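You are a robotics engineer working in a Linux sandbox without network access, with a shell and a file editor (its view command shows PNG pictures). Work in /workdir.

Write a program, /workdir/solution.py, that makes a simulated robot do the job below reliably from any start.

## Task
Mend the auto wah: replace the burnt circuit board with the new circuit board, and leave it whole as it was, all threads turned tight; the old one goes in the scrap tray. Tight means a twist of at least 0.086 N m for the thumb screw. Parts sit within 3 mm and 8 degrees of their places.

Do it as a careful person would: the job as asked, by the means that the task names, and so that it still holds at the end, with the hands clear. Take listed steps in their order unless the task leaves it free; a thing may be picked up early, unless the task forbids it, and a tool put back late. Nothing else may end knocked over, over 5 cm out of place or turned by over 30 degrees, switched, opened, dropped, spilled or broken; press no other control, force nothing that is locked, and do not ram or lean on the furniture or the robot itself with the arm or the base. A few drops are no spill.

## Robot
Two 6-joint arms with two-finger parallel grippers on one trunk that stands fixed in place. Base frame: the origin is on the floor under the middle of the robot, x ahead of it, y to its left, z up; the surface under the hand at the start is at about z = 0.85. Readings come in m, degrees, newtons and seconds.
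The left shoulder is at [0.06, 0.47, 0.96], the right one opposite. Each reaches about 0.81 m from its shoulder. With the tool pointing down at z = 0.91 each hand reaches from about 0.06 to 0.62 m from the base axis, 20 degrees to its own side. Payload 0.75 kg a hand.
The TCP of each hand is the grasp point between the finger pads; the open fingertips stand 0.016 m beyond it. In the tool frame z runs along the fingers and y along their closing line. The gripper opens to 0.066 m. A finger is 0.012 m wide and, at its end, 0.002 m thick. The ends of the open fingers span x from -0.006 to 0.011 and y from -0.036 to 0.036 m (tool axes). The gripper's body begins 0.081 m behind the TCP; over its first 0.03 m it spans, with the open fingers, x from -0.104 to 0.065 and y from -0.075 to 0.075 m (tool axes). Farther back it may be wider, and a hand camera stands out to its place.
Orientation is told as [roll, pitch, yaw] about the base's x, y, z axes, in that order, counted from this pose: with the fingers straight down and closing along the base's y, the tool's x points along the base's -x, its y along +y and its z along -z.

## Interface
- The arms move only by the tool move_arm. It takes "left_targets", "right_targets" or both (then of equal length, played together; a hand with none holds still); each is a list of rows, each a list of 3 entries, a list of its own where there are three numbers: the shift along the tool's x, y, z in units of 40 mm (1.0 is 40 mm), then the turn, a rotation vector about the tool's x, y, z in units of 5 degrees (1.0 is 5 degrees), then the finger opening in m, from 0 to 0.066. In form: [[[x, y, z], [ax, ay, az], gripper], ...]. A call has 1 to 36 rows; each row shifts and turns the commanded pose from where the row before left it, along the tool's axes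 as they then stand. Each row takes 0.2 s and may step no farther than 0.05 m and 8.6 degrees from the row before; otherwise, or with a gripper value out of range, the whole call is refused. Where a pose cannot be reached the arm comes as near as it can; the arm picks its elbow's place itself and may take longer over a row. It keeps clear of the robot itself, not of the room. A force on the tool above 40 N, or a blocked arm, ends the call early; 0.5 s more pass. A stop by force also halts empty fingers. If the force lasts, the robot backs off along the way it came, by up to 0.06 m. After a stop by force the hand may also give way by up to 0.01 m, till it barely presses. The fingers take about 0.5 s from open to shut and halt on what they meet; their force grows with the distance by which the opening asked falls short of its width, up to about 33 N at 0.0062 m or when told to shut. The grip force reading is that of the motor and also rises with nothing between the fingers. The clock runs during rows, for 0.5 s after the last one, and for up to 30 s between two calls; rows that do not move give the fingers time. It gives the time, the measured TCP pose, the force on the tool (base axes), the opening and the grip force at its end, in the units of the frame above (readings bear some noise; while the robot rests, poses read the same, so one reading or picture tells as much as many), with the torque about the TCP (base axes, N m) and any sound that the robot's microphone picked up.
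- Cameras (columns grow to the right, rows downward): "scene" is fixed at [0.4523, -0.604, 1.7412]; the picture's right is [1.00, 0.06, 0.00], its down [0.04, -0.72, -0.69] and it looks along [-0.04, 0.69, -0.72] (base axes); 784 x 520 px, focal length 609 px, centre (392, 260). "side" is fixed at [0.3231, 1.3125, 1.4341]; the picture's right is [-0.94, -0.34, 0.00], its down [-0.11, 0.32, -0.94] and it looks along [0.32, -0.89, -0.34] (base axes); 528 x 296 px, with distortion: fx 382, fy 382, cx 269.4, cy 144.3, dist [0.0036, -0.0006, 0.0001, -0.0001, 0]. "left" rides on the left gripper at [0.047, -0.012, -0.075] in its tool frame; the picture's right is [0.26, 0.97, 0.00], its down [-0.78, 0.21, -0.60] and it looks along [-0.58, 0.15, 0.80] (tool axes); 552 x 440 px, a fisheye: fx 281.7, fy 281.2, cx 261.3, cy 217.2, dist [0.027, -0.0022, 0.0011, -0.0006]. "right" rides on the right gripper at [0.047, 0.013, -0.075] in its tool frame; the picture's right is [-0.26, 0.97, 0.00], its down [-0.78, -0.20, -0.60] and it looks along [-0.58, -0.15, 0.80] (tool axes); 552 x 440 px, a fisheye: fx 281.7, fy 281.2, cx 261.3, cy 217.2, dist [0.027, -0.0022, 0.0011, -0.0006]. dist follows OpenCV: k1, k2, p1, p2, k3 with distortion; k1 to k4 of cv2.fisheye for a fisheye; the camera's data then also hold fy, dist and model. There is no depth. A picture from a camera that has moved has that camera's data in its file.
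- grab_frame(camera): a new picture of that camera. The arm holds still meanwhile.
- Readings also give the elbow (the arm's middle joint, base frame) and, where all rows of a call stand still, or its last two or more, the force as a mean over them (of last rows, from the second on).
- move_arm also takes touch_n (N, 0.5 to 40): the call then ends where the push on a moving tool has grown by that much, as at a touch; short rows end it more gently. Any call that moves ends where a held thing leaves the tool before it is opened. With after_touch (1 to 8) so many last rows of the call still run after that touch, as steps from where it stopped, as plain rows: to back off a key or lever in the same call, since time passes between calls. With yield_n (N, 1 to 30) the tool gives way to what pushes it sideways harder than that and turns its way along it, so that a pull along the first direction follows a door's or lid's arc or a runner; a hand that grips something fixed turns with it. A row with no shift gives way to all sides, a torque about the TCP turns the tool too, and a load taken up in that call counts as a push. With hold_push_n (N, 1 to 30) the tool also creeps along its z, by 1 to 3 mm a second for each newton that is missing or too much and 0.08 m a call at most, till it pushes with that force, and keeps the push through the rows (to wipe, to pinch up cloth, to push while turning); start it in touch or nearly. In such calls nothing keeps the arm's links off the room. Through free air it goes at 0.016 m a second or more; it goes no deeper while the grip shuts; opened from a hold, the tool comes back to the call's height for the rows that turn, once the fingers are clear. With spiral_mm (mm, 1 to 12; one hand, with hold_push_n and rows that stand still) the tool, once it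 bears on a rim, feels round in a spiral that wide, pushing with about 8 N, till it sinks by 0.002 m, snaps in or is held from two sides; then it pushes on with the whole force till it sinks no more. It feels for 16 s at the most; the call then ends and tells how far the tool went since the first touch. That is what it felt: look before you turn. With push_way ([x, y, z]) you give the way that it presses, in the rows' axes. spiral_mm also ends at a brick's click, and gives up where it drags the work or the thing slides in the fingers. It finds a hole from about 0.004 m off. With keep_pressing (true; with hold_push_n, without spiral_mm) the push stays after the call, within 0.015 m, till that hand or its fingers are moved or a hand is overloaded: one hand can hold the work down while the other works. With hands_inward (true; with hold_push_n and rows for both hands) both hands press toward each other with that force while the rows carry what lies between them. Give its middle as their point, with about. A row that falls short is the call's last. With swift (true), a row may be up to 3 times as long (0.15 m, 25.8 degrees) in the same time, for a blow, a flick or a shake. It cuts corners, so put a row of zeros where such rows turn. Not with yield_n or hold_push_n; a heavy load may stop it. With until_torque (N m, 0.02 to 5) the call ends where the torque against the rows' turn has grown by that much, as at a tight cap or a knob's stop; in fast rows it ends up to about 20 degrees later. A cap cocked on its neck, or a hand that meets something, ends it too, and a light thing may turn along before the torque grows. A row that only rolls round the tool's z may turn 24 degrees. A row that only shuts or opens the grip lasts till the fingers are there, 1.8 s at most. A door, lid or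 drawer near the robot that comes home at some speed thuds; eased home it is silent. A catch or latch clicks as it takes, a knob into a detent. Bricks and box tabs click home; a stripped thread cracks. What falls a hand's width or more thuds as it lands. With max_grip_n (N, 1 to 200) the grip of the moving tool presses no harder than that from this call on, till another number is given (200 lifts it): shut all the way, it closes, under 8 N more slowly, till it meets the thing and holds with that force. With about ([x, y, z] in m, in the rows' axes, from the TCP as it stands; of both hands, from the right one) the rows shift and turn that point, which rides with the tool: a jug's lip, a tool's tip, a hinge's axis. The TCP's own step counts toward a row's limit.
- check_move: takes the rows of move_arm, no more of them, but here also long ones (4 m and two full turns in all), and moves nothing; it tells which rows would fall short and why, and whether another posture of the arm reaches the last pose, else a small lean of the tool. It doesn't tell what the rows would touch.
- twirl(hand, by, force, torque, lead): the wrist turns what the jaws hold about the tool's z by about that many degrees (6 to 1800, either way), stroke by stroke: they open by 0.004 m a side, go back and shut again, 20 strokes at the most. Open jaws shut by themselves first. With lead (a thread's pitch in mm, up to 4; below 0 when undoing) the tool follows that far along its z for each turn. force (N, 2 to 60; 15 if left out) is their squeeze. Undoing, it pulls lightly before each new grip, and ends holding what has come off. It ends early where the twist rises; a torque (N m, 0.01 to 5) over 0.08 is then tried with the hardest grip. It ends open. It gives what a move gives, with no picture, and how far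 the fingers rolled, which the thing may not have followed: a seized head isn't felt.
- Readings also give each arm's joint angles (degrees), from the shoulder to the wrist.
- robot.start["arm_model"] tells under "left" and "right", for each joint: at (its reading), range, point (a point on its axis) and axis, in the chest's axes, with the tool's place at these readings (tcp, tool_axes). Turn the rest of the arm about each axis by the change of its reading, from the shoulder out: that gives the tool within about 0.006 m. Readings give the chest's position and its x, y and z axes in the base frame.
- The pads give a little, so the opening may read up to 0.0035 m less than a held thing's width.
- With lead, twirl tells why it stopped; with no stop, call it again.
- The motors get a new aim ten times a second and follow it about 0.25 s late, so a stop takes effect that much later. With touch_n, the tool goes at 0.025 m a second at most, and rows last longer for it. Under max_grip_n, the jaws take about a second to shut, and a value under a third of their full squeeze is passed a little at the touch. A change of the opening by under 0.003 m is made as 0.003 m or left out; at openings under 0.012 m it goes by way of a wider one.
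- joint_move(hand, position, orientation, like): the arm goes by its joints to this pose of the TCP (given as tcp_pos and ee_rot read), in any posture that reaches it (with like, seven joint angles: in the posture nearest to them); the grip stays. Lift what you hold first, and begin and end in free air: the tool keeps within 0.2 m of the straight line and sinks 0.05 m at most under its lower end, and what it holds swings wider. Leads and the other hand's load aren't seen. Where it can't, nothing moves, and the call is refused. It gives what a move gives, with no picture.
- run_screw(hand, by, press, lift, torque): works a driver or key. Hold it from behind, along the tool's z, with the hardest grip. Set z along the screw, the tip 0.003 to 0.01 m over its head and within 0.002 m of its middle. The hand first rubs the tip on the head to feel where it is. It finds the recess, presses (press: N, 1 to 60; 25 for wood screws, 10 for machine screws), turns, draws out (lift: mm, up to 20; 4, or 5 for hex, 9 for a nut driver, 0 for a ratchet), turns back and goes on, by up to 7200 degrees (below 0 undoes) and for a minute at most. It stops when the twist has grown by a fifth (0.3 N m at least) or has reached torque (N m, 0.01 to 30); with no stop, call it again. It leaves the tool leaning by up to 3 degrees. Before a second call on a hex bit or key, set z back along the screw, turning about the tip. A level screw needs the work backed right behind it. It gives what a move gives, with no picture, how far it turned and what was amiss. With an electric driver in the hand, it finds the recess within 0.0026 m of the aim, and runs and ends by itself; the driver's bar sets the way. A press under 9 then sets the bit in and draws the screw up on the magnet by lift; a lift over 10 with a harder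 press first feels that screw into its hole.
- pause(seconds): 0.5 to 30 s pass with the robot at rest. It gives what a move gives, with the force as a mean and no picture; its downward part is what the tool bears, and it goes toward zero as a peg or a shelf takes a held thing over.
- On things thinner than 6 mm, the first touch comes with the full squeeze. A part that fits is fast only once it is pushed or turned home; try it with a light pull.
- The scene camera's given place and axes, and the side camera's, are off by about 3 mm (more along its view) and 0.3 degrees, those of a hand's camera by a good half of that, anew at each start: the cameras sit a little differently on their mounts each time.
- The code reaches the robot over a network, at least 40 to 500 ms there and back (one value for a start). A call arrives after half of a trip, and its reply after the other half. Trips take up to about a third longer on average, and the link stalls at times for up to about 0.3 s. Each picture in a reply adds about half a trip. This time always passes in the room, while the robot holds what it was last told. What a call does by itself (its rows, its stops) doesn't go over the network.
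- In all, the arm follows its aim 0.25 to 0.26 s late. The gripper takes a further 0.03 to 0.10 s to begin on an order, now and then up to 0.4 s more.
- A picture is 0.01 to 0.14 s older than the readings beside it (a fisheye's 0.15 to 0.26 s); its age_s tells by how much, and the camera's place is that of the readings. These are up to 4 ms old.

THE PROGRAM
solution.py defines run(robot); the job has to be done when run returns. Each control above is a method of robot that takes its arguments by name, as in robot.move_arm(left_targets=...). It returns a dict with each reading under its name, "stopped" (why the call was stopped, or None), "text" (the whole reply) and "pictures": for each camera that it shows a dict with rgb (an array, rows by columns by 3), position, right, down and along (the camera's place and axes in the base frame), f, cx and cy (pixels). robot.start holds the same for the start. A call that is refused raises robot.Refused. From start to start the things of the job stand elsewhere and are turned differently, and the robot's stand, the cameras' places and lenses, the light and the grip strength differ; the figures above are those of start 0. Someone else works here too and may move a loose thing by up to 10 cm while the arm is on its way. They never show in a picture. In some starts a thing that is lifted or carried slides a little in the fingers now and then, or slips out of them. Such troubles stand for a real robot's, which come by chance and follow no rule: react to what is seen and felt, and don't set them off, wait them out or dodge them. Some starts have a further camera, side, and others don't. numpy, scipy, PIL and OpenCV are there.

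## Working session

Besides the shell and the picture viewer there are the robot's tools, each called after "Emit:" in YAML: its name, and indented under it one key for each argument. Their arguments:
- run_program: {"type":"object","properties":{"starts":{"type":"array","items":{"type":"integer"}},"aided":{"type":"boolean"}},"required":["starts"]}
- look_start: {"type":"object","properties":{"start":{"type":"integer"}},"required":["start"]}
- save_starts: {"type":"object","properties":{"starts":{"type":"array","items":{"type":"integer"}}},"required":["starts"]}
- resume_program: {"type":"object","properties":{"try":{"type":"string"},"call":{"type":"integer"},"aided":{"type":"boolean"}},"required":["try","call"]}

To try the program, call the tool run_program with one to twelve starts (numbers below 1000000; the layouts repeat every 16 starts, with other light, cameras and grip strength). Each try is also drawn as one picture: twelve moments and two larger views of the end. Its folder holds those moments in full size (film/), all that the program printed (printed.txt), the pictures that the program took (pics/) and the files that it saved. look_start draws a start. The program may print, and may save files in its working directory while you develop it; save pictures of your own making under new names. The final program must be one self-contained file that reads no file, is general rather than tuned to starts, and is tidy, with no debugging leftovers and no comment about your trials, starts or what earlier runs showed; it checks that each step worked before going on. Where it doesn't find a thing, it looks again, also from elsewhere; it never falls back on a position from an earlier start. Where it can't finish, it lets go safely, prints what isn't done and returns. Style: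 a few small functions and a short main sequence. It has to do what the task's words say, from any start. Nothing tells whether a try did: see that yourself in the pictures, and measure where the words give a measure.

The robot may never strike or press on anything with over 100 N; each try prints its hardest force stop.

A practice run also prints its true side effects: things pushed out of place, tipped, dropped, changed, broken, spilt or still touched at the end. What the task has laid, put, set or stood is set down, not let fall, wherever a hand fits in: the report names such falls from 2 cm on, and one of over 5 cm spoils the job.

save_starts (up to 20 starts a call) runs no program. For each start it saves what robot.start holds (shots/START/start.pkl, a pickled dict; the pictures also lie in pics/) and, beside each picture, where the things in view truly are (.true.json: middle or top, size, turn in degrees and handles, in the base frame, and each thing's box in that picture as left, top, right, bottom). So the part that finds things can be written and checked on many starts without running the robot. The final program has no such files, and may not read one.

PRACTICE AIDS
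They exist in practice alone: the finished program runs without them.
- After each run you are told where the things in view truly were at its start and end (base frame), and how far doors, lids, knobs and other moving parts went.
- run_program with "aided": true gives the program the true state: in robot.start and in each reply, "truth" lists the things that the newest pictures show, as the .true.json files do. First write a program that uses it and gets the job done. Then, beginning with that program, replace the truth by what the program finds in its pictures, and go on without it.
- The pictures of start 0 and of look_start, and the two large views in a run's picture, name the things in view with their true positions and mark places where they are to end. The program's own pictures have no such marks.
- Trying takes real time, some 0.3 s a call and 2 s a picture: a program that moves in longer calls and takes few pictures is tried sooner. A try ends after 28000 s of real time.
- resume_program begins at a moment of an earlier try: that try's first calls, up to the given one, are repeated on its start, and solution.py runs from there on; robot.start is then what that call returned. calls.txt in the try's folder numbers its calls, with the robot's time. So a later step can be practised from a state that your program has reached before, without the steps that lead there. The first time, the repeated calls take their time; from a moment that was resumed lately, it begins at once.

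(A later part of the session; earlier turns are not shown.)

View /workdir/dev/scenes0.png

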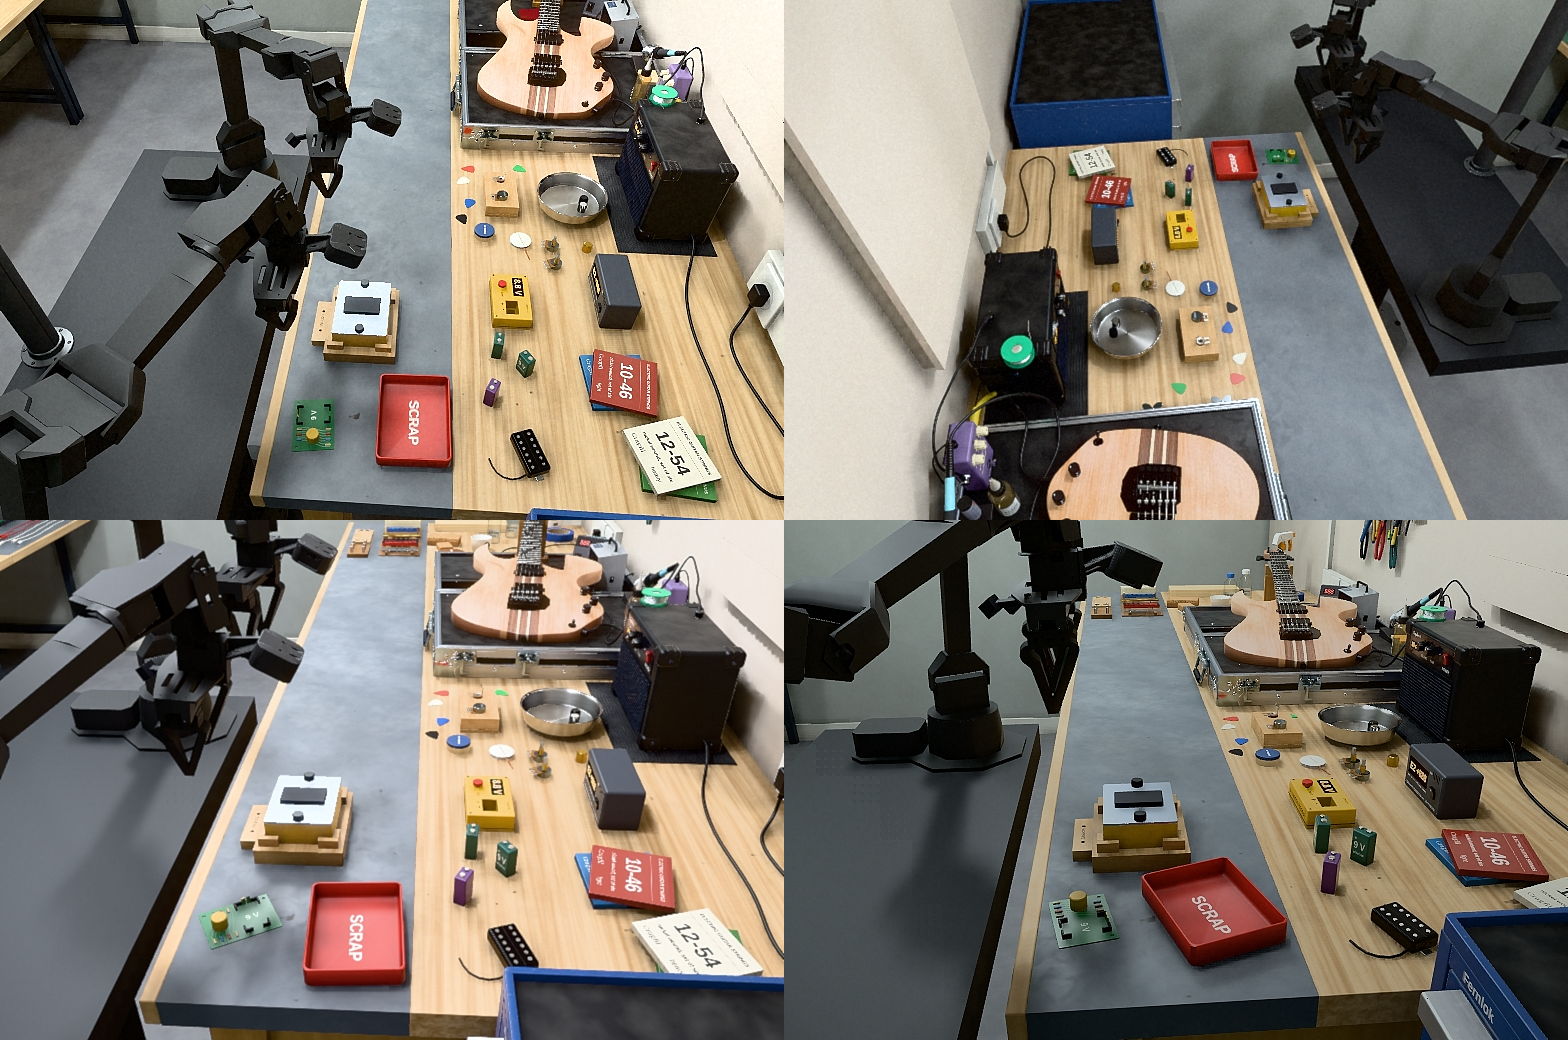

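View /workdir/dev/scenes1.png

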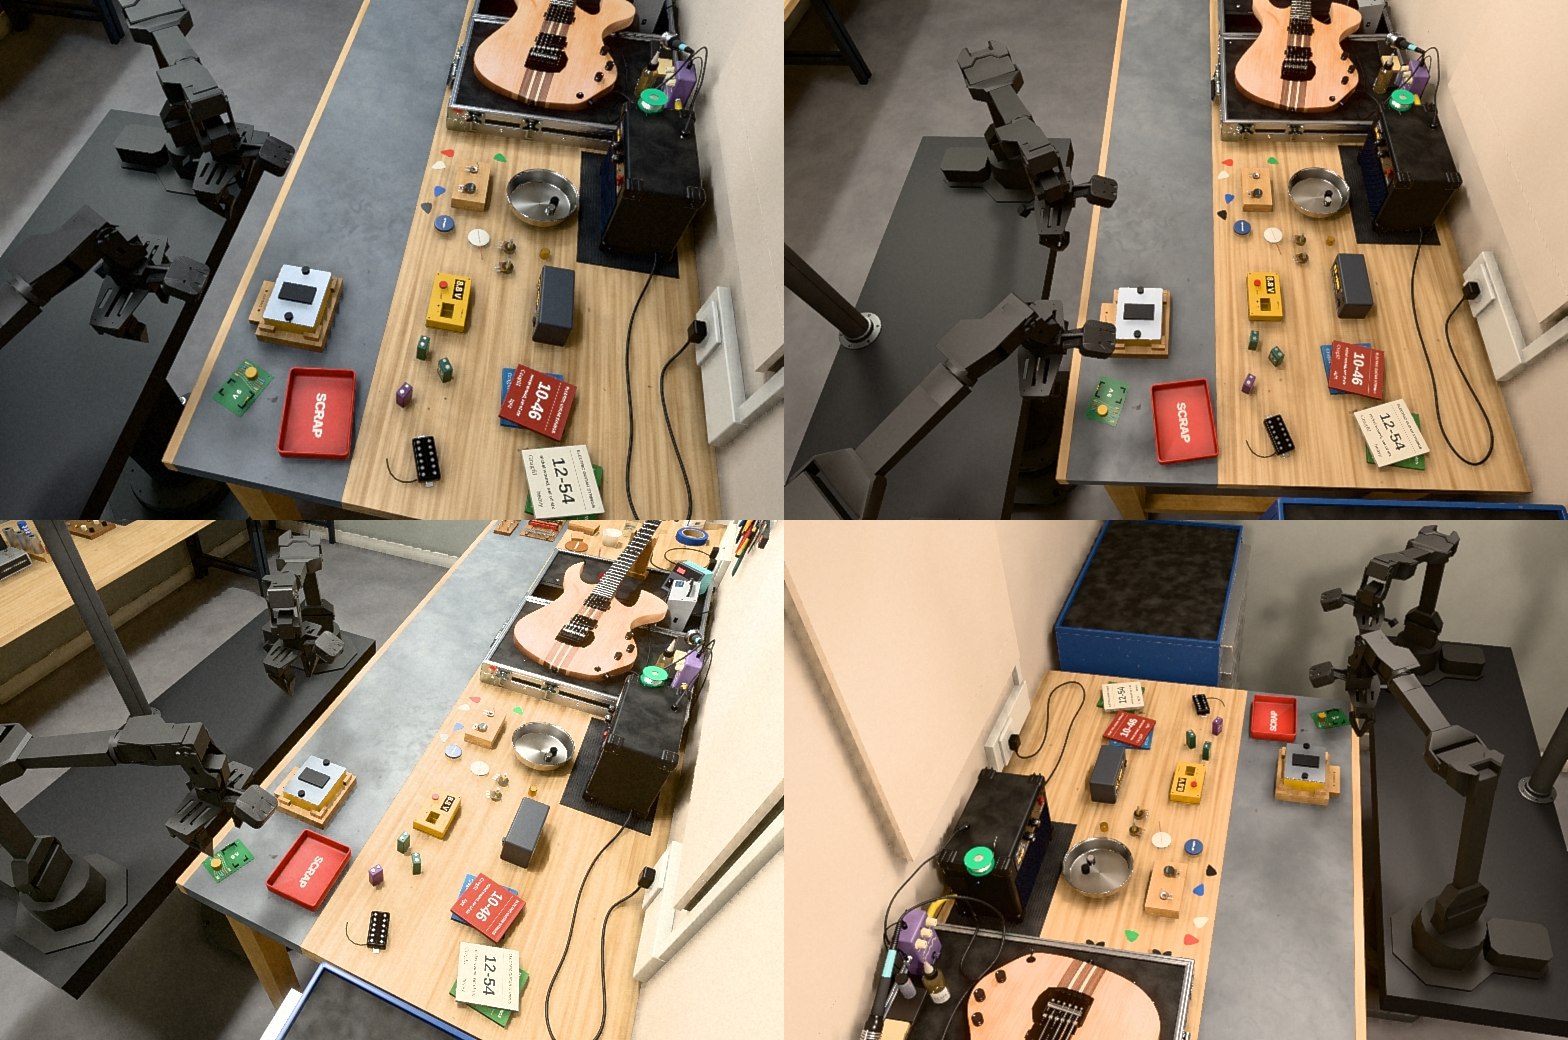

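View /workdir/dev/scenes2.png

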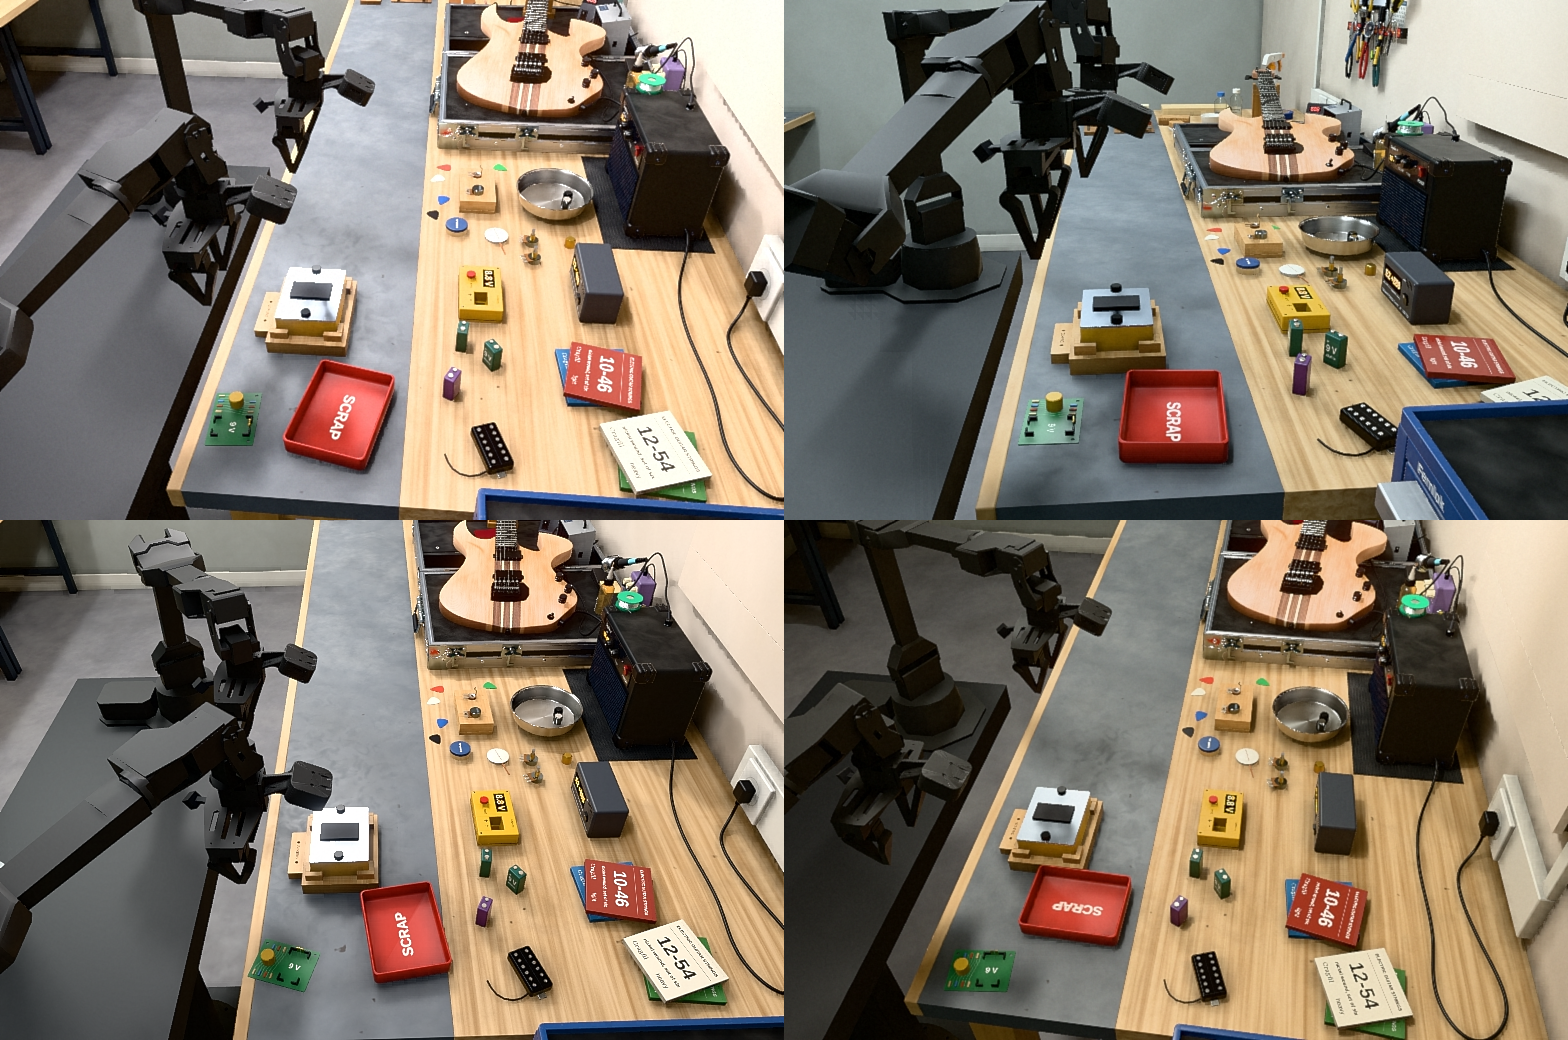

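View /workdir/dev/scenes3.png

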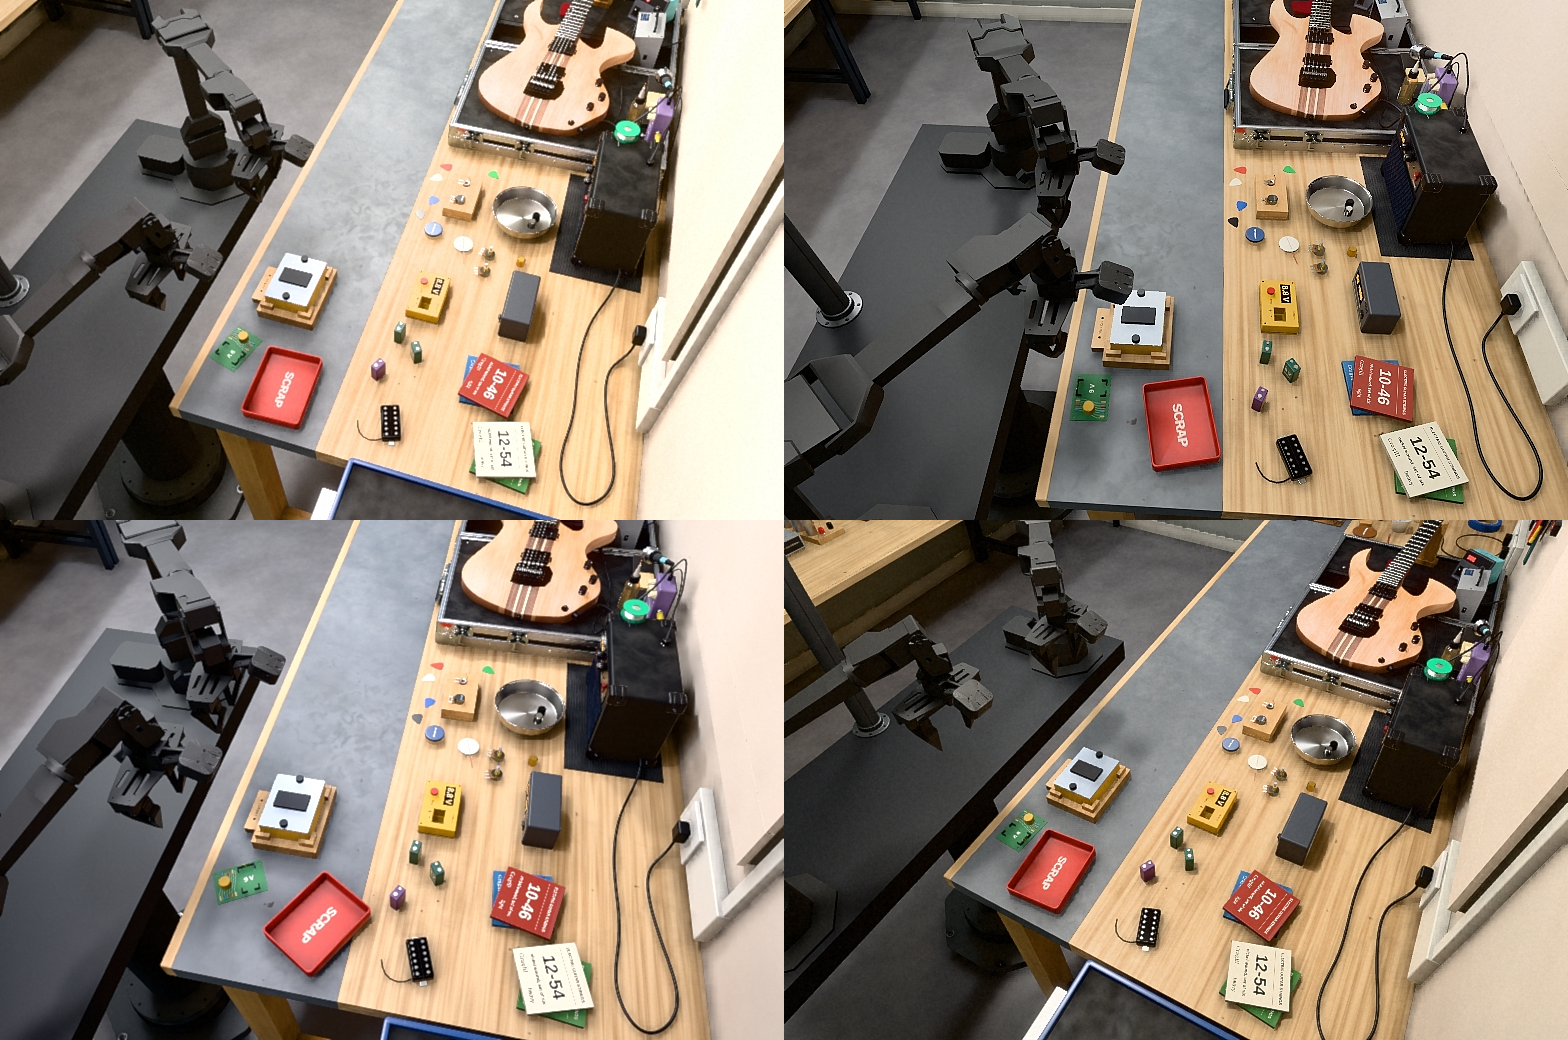

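```bash
cd /workdir; cat > dev/crop.py <<'E'
import pickle
from PIL import Image
W=Image.new('RGB',(1500,1000))
def c(s,cam,box,size): 
    st=pickle.load(open(f'shots/{s}/start.pkl','rb'))
    return Image.fromarray(st['pictures'][cam]['rgb']).crop(box).resize(size,Image.BICUBIC)
W.paste(c(9,'scene',(220,275,400,455),(750,750)),(0,0))
W.paste(c(3,'scene',(250,250,430,430),(750,750)),(750,0))
W.crop((0,0,1500,750)).save('dev/c.png')
E
python3 dev/crop.py
cat > solution.py <<'E'
import numpy as np, pickle
from scipy.spatial.transform import Rotation as Rot
R0=np.diag([-1.,1,-1])
def rot_of(rpy): return Rot.from_euler('xyz',rpy,degrees=True).as_matrix()@R0
class Arm:
    def __init__(s,robot,hand):
        s.r=robot;s.h=hand;s.last=robot.start
        s.p=np.array(s.last[hand+'_tcp_pos']);s.R=rot_of(s.last[hand+'_ee_rot']);s.g=0.066
    def go(s,p,R=None,g=None,step=0.03,hold=0,**kw):
        R=s.R if R is None else R; g=s.g if g is None else g
        p=np.array(p,float)
        rv=Rot.from_matrix(s.R.T@R).as_rotvec()
        n=max(1,int(np.ceil(max(np.linalg.norm(p-s.p)/step,np.degrees(np.linalg.norm(rv))/8))))
        rows=[];Rc=s.R
        for i in range(n):
            rows.append([list(Rc.T@(p-s.p)/n/0.04),list(np.degrees(rv)/n/5),g])
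            Rc=Rc@Rot.from_rotvec(rv/n).as_matrix()
        rows+=[[[0,0,0],[0,0,0],g]]*hold
        s.last=s.r.move_arm(**{s.h+'_targets':rows},**kw)
        s.p=p;s.R=R;s.g=g
        print('cmd',p.round(4),'got',s.last[s.h+'_tcp_pos'],s.last[s.h+'_ee_rot'],s.last[s.h+'_wrist_force'],s.last['stopped'],list(s.last.get('pictures',{})),s.last['clock'])
        return s.last
def run(robot):
    L=Arm(robot,'left');Rr=Arm(robot,'right')
    r=L.go([0.30,0.36,1.10],rot_of([0,0,0]))
    print(r['text'])
    print(r.keys())
    Rr.go([0.36,0.07,1.02],rot_of([0,0,0]))
    r=robot.grab_frame(camera='right');print(r['text'],r.keys())
    Rr.go([0.36,0.07,0.96],rot_of([0,0,0]))
    robot.grab_frame(camera='right')
    Rr.go([0.29,0.07,0.96],rot_of([0,0,0]))
    robot.grab_frame(camera='right')
    Rr.go([0.29,-0.13,0.96],rot_of([0,0,0]))
    Rr.go([0.29,-0.13,0.90],rot_of([0,0,0]))
    robot.grab_frame(camera='right')
    Rr.go([0.29,-0.13,1.0],rot_of([0,0,0]),g=0.0,hold=3)
    robot.grab_frame(camera='right')
E
```

```text
(no output)
```

View /workdir/dev/c.png

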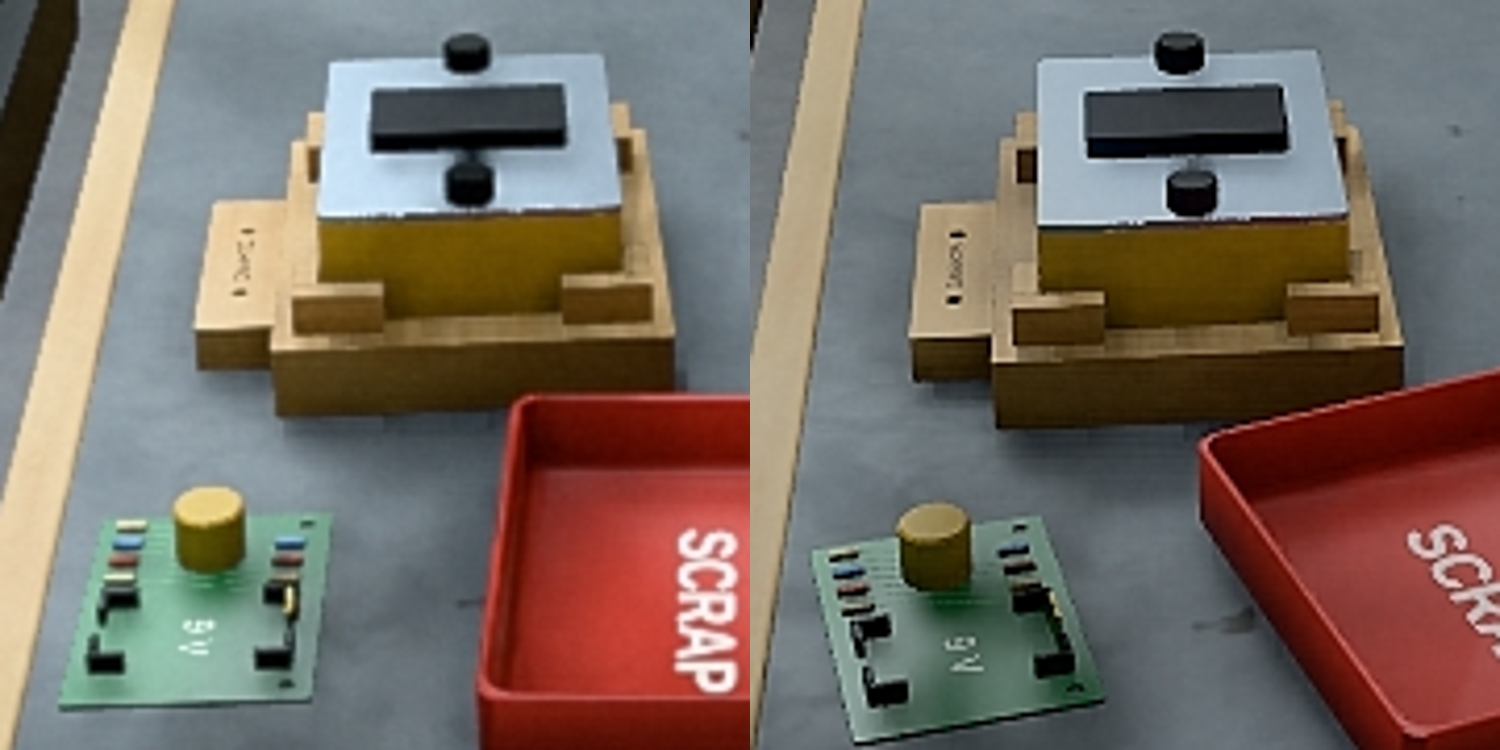

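Emit:
run_program:
  starts: [0]
  aided: true

```text
start 0: the program ran to its end; ended at 12 s after 12 calls; force stops 0; side effects: none; picture: runs/002_start0/film.png
truly, at the start (base frame, m): new circuit board middle [0.299, -0.129, 0.859], turned 97.0 degrees; back plate middle [0.36, 0.07, 0.912], turned -90.0 degrees; thumb screw middle [0.36, 0.121, 0.91], turned -90.0 degrees; thumb screw middle [0.36, 0.019, 0.91], turned -90.0 degrees; wah scrap top [0.459, -0.117, 0.854], turned -89.0 degrees; wah pedal case middle [0.36, 0.07, 0.883], turned -90.0 degrees; scrap tray middle [0.459, -0.117, 0.864], turned -89.0 degrees; nine-volt battery middle [0.585, -0.065, 0.874], turned -117.0 degrees; test button middle [0.614, 0.162, 0.887], slid to -0.0 (shut 0.0, open 0.004); nine-volt battery middle [0.6, 0.03, 0.874], turned -98.0 degrees; tip tinner tin lid middle [0.59, 0.33, 0.865], turned -90.0 degrees; guitar pick middle [0.546, 0.377, 0.851], turned 21.0 degrees; battery tester middle [0.63, 0.14, 0.865], turned -90.0 degrees; tip tinner tin middle [0.59, 0.33, 0.857], turned -90.0 degrees; nine-volt battery middle [0.645, -0.005, 0.874], turned -56.0 degrees; spare pickup middle [0.619, -0.168, 0.859], turned -70.0 degrees
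truly, at the end (base frame, m): new circuit board middle [0.299, -0.129, 0.859], turned 97.0 degrees; back plate middle [0.36, 0.07, 0.912], turned -90.0 degrees; thumb screw middle [0.36, 0.121, 0.91], turned -90.0 degrees; thumb screw middle [0.36, 0.019, 0.91], turned -90.0 degrees; wah scrap top [0.459, -0.117, 0.854], turned -89.0 degrees; scrap tray middle [0.459, -0.117, 0.864], turned -89.0 degrees; wah pedal case middle [0.36, 0.07, 0.883], turned -90.0 degrees; guitar pick middle [0.546, 0.377, 0.851], turned 21.0 degrees; guitar pick middle [0.562, 0.43, 0.851], turned -16.0 degrees; tip tinner tin lid middle [0.59, 0.33, 0.865], turned -90.0 degrees; tip tinner tin middle [0.59, 0.33, 0.857], turned -90.0 degrees; old tone pot middle [0.624, 0.42, 0.875], turned -90.0 degrees; nine-volt battery middle [0.585, -0.065, 0.874], turned -117.0 degrees; soldering jig middle [0.63, 0.45, 0.865], turned -90.0 degrees; jack socket middle [0.627, 0.48, 0.883], turned -90.0 degrees; test button middle [0.614, 0.162, 0.887], slid to -0.0 (shut 0.0, open 0.004)
truly, parts that move: test button slides from 0 (shut) to 4 (open) mm: -0 at the start, -0 to -0 on the way, -0 at the end
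cmd [0.3  0.36 1.1 ] got [0.3009, 0.3607, 1.1009] [-0.2, 0.4, 0.3] [6.9, -3.3, 5.3] None [] 2.0
clock: 2.0
left_tcp_pos: [0.3009, 0.3607, 1.1009]
left_ee_rot: [-0.2, 0.4, 0.3]
left_wrist_force: [6.9, -3.3, 5.3]
left_ft_torque: [0.2, 0.17, -0.01]
left_finger_gap: 0.066
left_grip_force: 0.1
left_joint angles: [24.2, -17.2, 0.0, 100.3, 0.3, 97.4, 24.4]
left_elbow: [0.0312, 0.483, 1.2639]
right_tcp_pos: [0.2784, -0.0778, 1.087]
right_ee_rot: [-0.7, 0.4, 0.2]
right_wrist_force: [-2.7, -4.0, -3.2]
right_ft_torque: [0.08, -0.14, 0.01]
right_finger_gap: 0.066
right_grip_force: 0.1
right_joint angles: [60.9, 20.1, 0.0, 57.3, 0.0, 103.4, 60.6]
right_elbow: [0.137, -0.331, 1.2208]
left joints allow a turn about the tool's z of: [200.0, -150.0]
chest position: [-0.0001, -0.0001, 0.96]
chest axes: [[1.0, 0.0, 0.0], [0.0, 1.0, 0.0], [0.0, 0.0, 1.0]]
dict_keys(['stopped', 'text', 'clock', 'left_tcp_pos', 'left_ee_rot', 'left_wrist_force', 'left_ft_torque', 'left_finger_gap', 'left_grip_force', 'left_joint angles', 'left_elbow', 'right_tcp_pos', 'right_ee_rot', 'right_wrist_force', 'right_ft_torque', 'right_finger_gap', 'right_grip_force', 'right_joint angles', 'right_elbow', "left joints allow a turn about the tool's z of", 'chest position', 'chest axes', 'truth', 'pictures'])
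cmd [0.36 0.07 1.02] got [0.3155, -0.0095, 1.0581] [-0.2, 0.1, 0.2] [-3.1, -5.4, -0.7] None [] 3.5
taken dict_keys(['stopped', 'text', 'taken', 'truth', 'pictures'])
cmd [0.36 0.07 0.96] got [0.3158, -0.0094, 0.9839] [-1.7, 0.9, 0.2] [10.3, 19.3, 3.1] None [] 4.9
cmd [0.29 0.07 0.96] got [0.2468, -0.0114, 0.9873] [-1.6, 0.6, 0.4] [6.9, 16.6, 2.8] None [] 6.2
cmd [ 0.29 -0.13  0.96] got [0.2465, -0.2117, 0.9966] [-0.7, 0.5, 0.2] [4.5, 6.3, 1.0] None [] 8.5
cmd [ 0.29 -0.13  0.9 ] got [0.2456, -0.2128, 0.9418] [0.1, 0.0, 0.2] [0.5, -0.2, 4.2] None [] 9.5
cmd [ 0.29 -0.13  1.  ] got [0.2439, -0.2139, 1.0321] [-0.8, 0.8, 0.2] [1.0, 0.7, -5.4] None [] 11.6
```

```bash
cd /workdir; ls runs runs/002_start0 runs/002_start0/*/; cat runs/002_start0/calls.txt; cat runs/002_start0/pics/*right.json
```

```text
runs:
002_start0

runs/002_start0:
calls.txt
film
film.png
pics
printed.txt
solution.py

runs/002_start0/film/:
00_0s.png
01_0s.png
02_6s.png
03_6s.png
04_6s.png
05_6s.png
06_12s.png
07_12s.png
08_12s.png
09_12s.png
10_12s.png
11_12s.png

runs/002_start0/pics/:
000_left.json
000_left.png
000_right.json
000_right.png
000_scene.json
000_scene.png
000_side.json
000_side.png
003_right.json
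003_right.png
005_right.json
005_right.png
008_right.json
008_right.png
011_right.json
011_right.png
014_right.json
014_right.png
1 2.0 s move_arm
2 3.5 s move_arm
3 3.6 s grab_frame
4 4.9 s move_arm
5 5.0 s grab_frame
6 6.2 s move_arm
7 6.3 s grab_frame
8 8.5 s move_arm
9 9.5 s move_arm
10 9.6 s grab_frame
11 11.6 s move_arm
12 11.7 s grab_frame
{"position": [0.2317, -0.0651, 1.1622], "right": [0.2513, 0.9678, -0.0145], "down": [0.7805, -0.1939, 0.5943], "along": [0.5723, -0.1606, -0.8041], "f": 281.7, "cx": 261.3, "cy": 217.2, "fy": 281.2, "dist": [0.027, -0.0022, 0.0011, -0.0006], "model": "fisheye", "age_s": 0.241}{"position": [0.2686, 0.0024, 1.1334], "right": [0.2511, 0.9679, -0.0038], "down": [0.7776, -0.1994, 0.5963], "along": [0.5764, -0.1527, -0.8028], "f": 281.7, "cx": 261.3, "cy": 217.2, "fy": 281.2, "dist": [0.027, -0.0022, 0.0011, -0.0006], "model": "fisheye", "age_s": 0.233}{"position": [0.2699, 0.0046, 1.0596], "right": [0.2504, 0.9676, -0.032], "down": [0.786, -0.1838, 0.5903], "along": [0.5653, -0.173, -0.8065], "f": 281.7, "cx": 261.3, "cy": 217.2, "fy": 281.2, "dist": [0.027, -0.0022, 0.0011, -0.0006], "model": "fisheye", "age_s": 0.214}{"position": [0.2006, 0.0023, 1.0626], "right": [0.247, 0.9686, -0.0294], "down": [0.7837, -0.1818, 0.5939], "along": [0.5698, -0.1698, -0.804], "f": 281.7, "cx": 261.3, "cy": 217.2, "fy": 281.2, "dist": [0.027, -0.0022, 0.0011, -0.0006], "model": "fisheye", "age_s": 0.235}{"position": [0.1984, -0.2014, 1.0164], "right": [0.2508, 0.968, 0.0032], "down": [0.776, -0.203, 0.5971], "along": [0.5787, -0.1472, -0.8021], "f": 281.7, "cx": 261.3, "cy": 217.2, "fy": 281.2, "dist": [0.027, -0.0022, 0.0011, -0.0006], "model": "fisheye", "age_s": 0.242}{"position": [0.1977, -0.201, 1.1081], "right": [0.2517, 0.9677, -0.0164], "down":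 [0.7845, -0.194, 0.5891], "along": [0.5668, -0.1611, -0.8079], "f": 281.7, "cx": 261.3, "cy": 217.2, "fy": 281.2, "dist": [0.027, -0.0022, 0.0011, -0.0006], "model": "fisheye", "age_s": 0.232}
```

View /workdir/runs/002_start0/film.png

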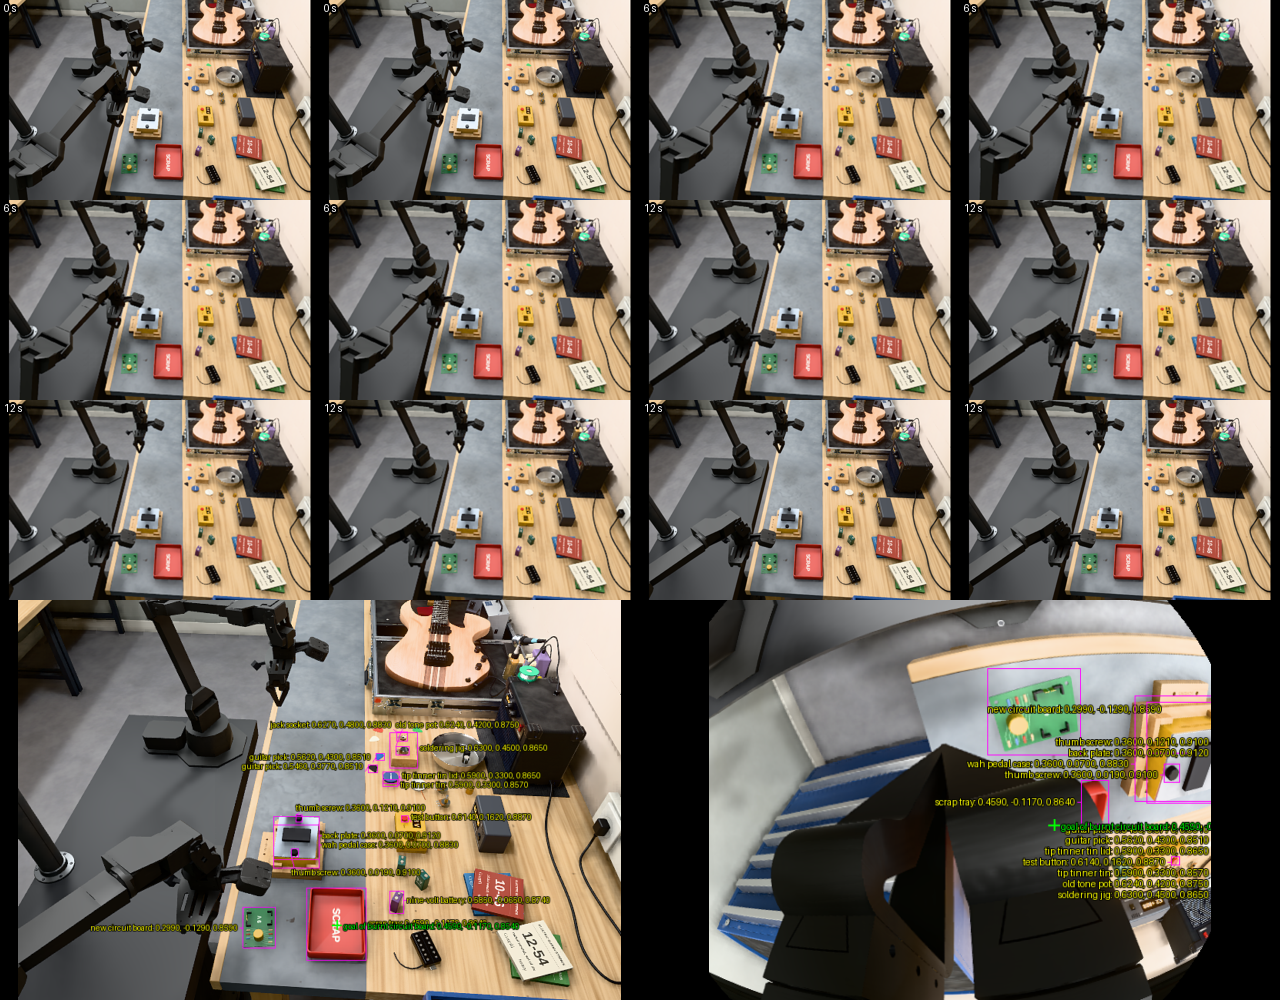

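```bash
cd /workdir; cat > dev/base.py <<'E'
import numpy as np, pickle, cv2, os
from scipy.spatial.transform import Rotation as Rot
np.set_printoptions(precision=4,suppress=True,linewidth=200)
R0=np.diag([-1.,1,-1])
def rot_of(rpy): return Rot.from_euler('xyz',rpy,degrees=True).as_matrix()@R0
SHOTS=[]
class Arm:
    def __init__(s,robot,hand):
        s.r=robot;s.h=hand;s.last=robot.start
        s.sync();s.g=s.last[hand+'_finger_gap'] if s.last[hand+'_grip_force']<3 else 0.0
    def sync(s):
        s.p=np.array(s.last[s.h+'_tcp_pos']);s.R=rot_of(s.last[s.h+'_ee_rot'])
    def show(s,tag):
        l=s.last;h=s.h
        print(tag,'cmd',s.p.round(4),'got',l[h+'_tcp_pos'],l[h+'_ee_rot'],'F',l[h+'_wrist_force'],'T',l[h+'_ft_torque'],'gap',l[h+'_finger_gap'],l[h+'_grip_force'],l['stopped'],l['clock'])
        ex=[x for x in l['text'].split('\n') if not x.startswith(('left_','right_','chest','clock','left joints','right joints'))]
        if ex: print('   >>',' | '.join(ex))
    def go(s,p,R=None,g=None,step=0.03,hold=0,**kw):
        R=s.R if R is None else R; g=s.g if g is None else g
        p=np.array(p,float)
        rv=Rot.from_matrix(s.R.T@R).as_rotvec()
        n=max(1,int(np.ceil(max(np.linalg.norm(p-s.p)/step,np.degrees(np.linalg.norm(rv))/8))))
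        rows=[];Rc=s.R
        for i in range(n):
            rows.append([list(Rc.T@(p-s.p)/n/0.04),list(np.degrees(rv)/n/5),g])
            Rc=Rc@Rot.from_rotvec(rv/n).as_matrix()
        rows+=[[[0,0,0],[0,0,0],g]]*hold
        s.last=s.r.move_arm(**{s.h+'_targets':rows},**kw)
        s.p=p;s.R=R;s.g=g
        s.show('go')
        return s.last
    def snap(s,cam=None,tag=''):
        cam=cam or s.h
        r=s.r.grab_frame(camera=cam)
        d=dict(pic=r['pictures'][cam],cam=cam,tag=tag,truth=r.get('truth'),read={k:v for k,v in s.last.items() if k not in('pictures','truth','text')})
        SHOTS.append(d)
        pickle.dump(d,open('shot%02d.pkl'%(len(SHOTS)-1),'wb'))
        return d
E
cat > dev/e1.py <<'E'
def run(robot):
    L=Arm(robot,'left');Rr=Arm(robot,'right')
    Rr.go([0.29,-0.129,0.98],rot_of([0,0,0]),hold=2);Rr.snap()
    Rr.go([0.30,-0.129,0.92],rot_of([0,0,0]),hold=2);Rr.snap()
    Rr.go([0.30,-0.129,0.92],rot_of([0,0,90]),hold=2);Rr.snap()
    Rr.go([0.30,-0.3,1.05],rot_of([0,0,0]),hold=2)
    for p,o in [([0.36,0.07,1.02],[0,0,0]),([0.36,0.07,0.96],[0,0,0]),([0.36,0.121,0.96],[0,0,0]),([0.36,0.019,0.96],[0,0,0]),([0.30,0.07,0.96],[0,0,0]),([0.36,0.07,0.96],[0,0,-60]),([0.36,0.07,0.96],[0,0,-120]),([0.36,0.07,0.96],[0,0,-180]),([0.36,0.07,0.96],[0,0,-60]),([0.36,0.07,0.96],[0,0,60]),([0.36,0.07,0.96],[0,-25,0])]:
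        L.go(p,rot_of(o),hold=2);L.snap()
    L.go([0.36,0.2,1.0],rot_of([0,0,0]),hold=2);L.snap()
    L.go(L.p,g=0.03,hold=3);L.snap()
    L.go(L.p,g=0.0,hold=3);L.snap()
E
cat dev/base.py dev/e1.py > solution.py
```

```text
(no output)
```

Emit:
run_program:
  starts: [0]
  aided: true

```text
start 0: the program ran to its end; ended at 46 s after 35 calls; force stops 0; side effects: none; picture: runs/003_start0/film.png
truly, at the start (base frame, m): new circuit board middle [0.299, -0.129, 0.859], turned 97.0 degrees; back plate middle [0.36, 0.07, 0.912], turned -90.0 degrees; thumb screw middle [0.36, 0.121, 0.91], turned -90.0 degrees; thumb screw middle [0.36, 0.019, 0.91], turned -90.0 degrees; wah scrap top [0.459, -0.117, 0.854], turned -89.0 degrees; wah pedal case middle [0.36, 0.07, 0.883], turned -90.0 degrees; scrap tray middle [0.459, -0.117, 0.864], turned -89.0 degrees; nine-volt battery middle [0.585, -0.065, 0.874], turned -117.0 degrees; test button middle [0.614, 0.162, 0.887], slid to -0.0 (shut 0.0, open 0.004); nine-volt battery middle [0.6, 0.03, 0.874], turned -98.0 degrees; tip tinner tin lid middle [0.59, 0.33, 0.865], turned -90.0 degrees; guitar pick middle [0.546, 0.377, 0.851], turned 21.0 degrees; battery tester middle [0.63, 0.14, 0.865], turned -90.0 degrees; tip tinner tin middle [0.59, 0.33, 0.857], turned -90.0 degrees; nine-volt battery middle [0.645, -0.005, 0.874], turned -56.0 degrees; spare pickup middle [0.619, -0.168, 0.859], turned -70.0 degrees
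truly, at the end (base frame, m): new circuit board middle [0.299, -0.129, 0.859], turned 97.0 degrees; back plate middle [0.36, 0.07, 0.912], turned -90.0 degrees; thumb screw middle [0.36, 0.121, 0.91], turned -90.0 degrees; thumb screw middle [0.36, 0.019, 0.91], turned -90.0 degrees; wah scrap top [0.459, -0.117, 0.854], turned -89.0 degrees; wah pedal case middle [0.36, 0.07, 0.883], turned -90.0 degrees; test button middle [0.614, 0.162, 0.887], slid to -0.0 (shut 0.0, open 0.004); tip tinner tin lid middle [0.59, 0.33, 0.865], turned -90.0 degrees; guitar pick middle [0.546, 0.377, 0.851], turned 21.0 degrees; tip tinner tin middle [0.59, 0.33, 0.857], turned -90.0 degrees; battery tester middle [0.63, 0.14, 0.865], turned -90.0 degrees; scrap tray middle [0.459, -0.117, 0.864], turned -89.0 degrees; nine-volt battery middle [0.6, 0.03, 0.874], turned -98.0 degrees; guitar pick middle [0.562, 0.43, 0.851], turned -16.0 degrees; desoldering wick middle [0.669, 0.298, 0.854], turned -75.0 degrees; nine-volt battery middle [0.585, -0.065, 0.874], turned -117.0 degrees
truly, parts that move: test button slides from 0 (shut) to 4 (open) mm: -0 at the start, -0 to -0 on the way, -0 at the end
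go cmd [ 0.29  -0.129  0.98 ] got [0.289, -0.128, 0.9764] [-0.6, 0.4, -0.2] F [6.8, 11.1, 1.2] T [-0.22, 0.2, -0.02] gap 0.066 0.1 None 1.8
go cmd [ 0.3   -0.129  0.92 ] got [0.3001, -0.1271, 0.9249] [0.5, -0.4, -0.1] F [0.0, 0.3, 4.1] T [-0.23, 0.19, 0.0] gap 0.066 0.0 None 3.5
go cmd [ 0.3   -0.129  0.92 ] got [0.2997, -0.128, 0.923] [-0.2, -0.4, 89.9] F [-0.3, -0.2, 1.3] T [0.0, 0.05, -0.03] gap 0.066 0.0 None 7.1
go cmd [ 0.3  -0.3   1.05] got [0.3002, -0.2985, 1.0473] [0.2, 0.4, 0.3] F [3.4, 1.6, -3.6] T [0.27, -0.19, 0.04] gap 0.066 0.0 None 10.6
go cmd [0.36 0.07 1.02] got [0.3611, 0.0725, 1.022] [0.3, 0.4, -0.1] F [-7.2, 10.1, -2.9] T [0.11, 0.14, -0.01] gap 0.066 0.1 None 13.0
go cmd [0.36 0.07 0.96] got [0.3611, 0.0685, 0.9646] [-0.2, -0.2, -0.2] F [2.3, -3.9, 3.3] T [0.15, 0.22, 0.0] gap 0.066 0.0 None 14.8
go cmd [0.36  0.121 0.96 ] got [0.3594, 0.1198, 0.9526] [0.7, 0.6, 0.1] F [11.0, -10.7, 1.3] T [0.19, 0.17, 0.02] gap 0.066 0.1 None 16.3
go cmd [0.36  0.019 0.96 ] got [0.3579, 0.0206, 0.9608] [0.0, 0.0, -0.3] F [-10.6, 15.7, -4.7] T [-0.23, -0.05, -0.04] gap 0.066 0.1 None 18.3
go cmd [0.3  0.07 0.96] got [0.2999, 0.0692, 0.9526] [0.8, 0.4, -0.1] F [7.9, -12.8, 0.9] T [0.15, 0.19, 0.0] gap 0.066 0.0 None 20.1
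go cmd [0.36 0.07 0.96] got [0.3589, 0.0705, 0.9617] [0.1, 0.1, -59.8] F [-9.0, 12.1, -4.1] T [-0.19, -0.13, 0.04] gap 0.066 0.1 None 22.9
go cmd [0.36 0.07 0.96] got [0.36, 0.0703, 0.9612] [0.0, 0.1, -119.8] F [-2.8, 4.0, -0.2] T [0.15, 0.0, -0.01] gap 0.066 0.1 None 25.6
go cmd [0.36 0.07 0.96] got [0.3598, 0.0707, 0.9615] [-0.2, -0.1, -179.6] F [-8.3, 11.9, -3.7] T [-0.24, -0.11, 0.02] gap 0.066 0.0 None 28.4
go cmd [0.36 0.07 0.96] got [0.3604, 0.0703, 0.9611] [0.2, 0.1, -60.2] F [-0.5, 0.7, 1.3] T [0.19, 0.05, -0.03] gap 0.066 0.1 None 32.8
go cmd [0.36 0.07 0.96] got [0.3604, 0.0703, 0.9608] [0.1, -0.3, 59.7] F [-2.0, 4.7, -0.1] T [-0.02, -0.06, -0.04] gap 0.066 0.0 None 36.9
go cmd [0.36 0.07 0.96] got [0.3609, 0.0696, 0.9524] [0.9, -24.7, 0.0] F [6.9, -13.4, -0.2] T [0.15, 0.19, 0.11] gap 0.066 0.1 None 39.9
go cmd [0.36 0.2  1.  ] got [0.3608, 0.1983, 0.9949] [0.4, 0.4, 0.0] F [10.2, -8.0, 1.9] T [0.11, -0.04, 0.0] gap 0.066 0.0 None 42.0
go cmd [0.36 0.2  1.  ] got [0.3604, 0.1986, 0.9951] [0.4, 0.5, 0.0] F [5.0, -4.5, -0.8] T [-0.2, -0.15, 0.01] gap 0.03 0.1 None 43.8
go cmd [0.36 0.2  1.  ] got [0.3598, 0.1981, 0.9949] [0.2, 0.6, 0.0] F [9.4, -9.3, 2.1] T [0.23, 0.12, -0.02] gap 0.0 26.0 None 45.5
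```

```bash
cd /workdir; ls runs/003_start0; cat > dev/sheet.py <<'E'
import sys,pickle,glob
from PIL import Image, ImageDraw
import numpy as np
# usage: sheet.py rundir idx,idx,... [scale] [crop l,t,r,b] [cols]
d=sys.argv[1]; idx=[int(x) for x in sys.argv[2].split(',')]
sc=float(sys.argv[3]) if len(sys.argv)>3 else 1
crop=tuple(int(x) for x in sys.argv[4].split(',')) if len(sys.argv)>4 and sys.argv[4]!='-' else None
cols=int(sys.argv[5]) if len(sys.argv)>5 else 3
ims=[]
for i in idx:
    s=pickle.load(open(f'{d}/shot{i:02d}.pkl','rb'))
    im=Image.fromarray(s['pic']['rgb'])
    if crop: im=im.crop(crop)
    im=im.resize((int(im.width*sc),int(im.height*sc)),Image.BICUBIC)
    ImageDraw.Draw(im).text((3,3),f"{i} {s['tag']}",fill=(255,0,255))
    ims.append(im)
w=max(i.width for i in ims);h=max(i.height for i in ims)
cols=min(cols,len(ims))
W=Image.new('RGB',(w*cols,h*((len(ims)+cols-1)//cols)))
for k,im in enumerate(ims): W.paste(im,((k%cols)*w,(k//cols)*h))
W.save('/workdir/dev/c.png')
E
python3 dev/sheet.py runs/003_start0 0,1,2,3,4,5,7,9,10
```

```text
calls.txt
film
film.png
pics
printed.txt
shot00.pkl
shot01.pkl
shot02.pkl
shot03.pkl
shot04.pkl
shot05.pkl
shot06.pkl
shot07.pkl
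shot08.pkl
shot09.pkl
shot10.pkl
shot11.pkl
shot12.pkl
shot13.pkl
shot14.pkl
shot15.pkl
shot16.pkl
solution.py
```

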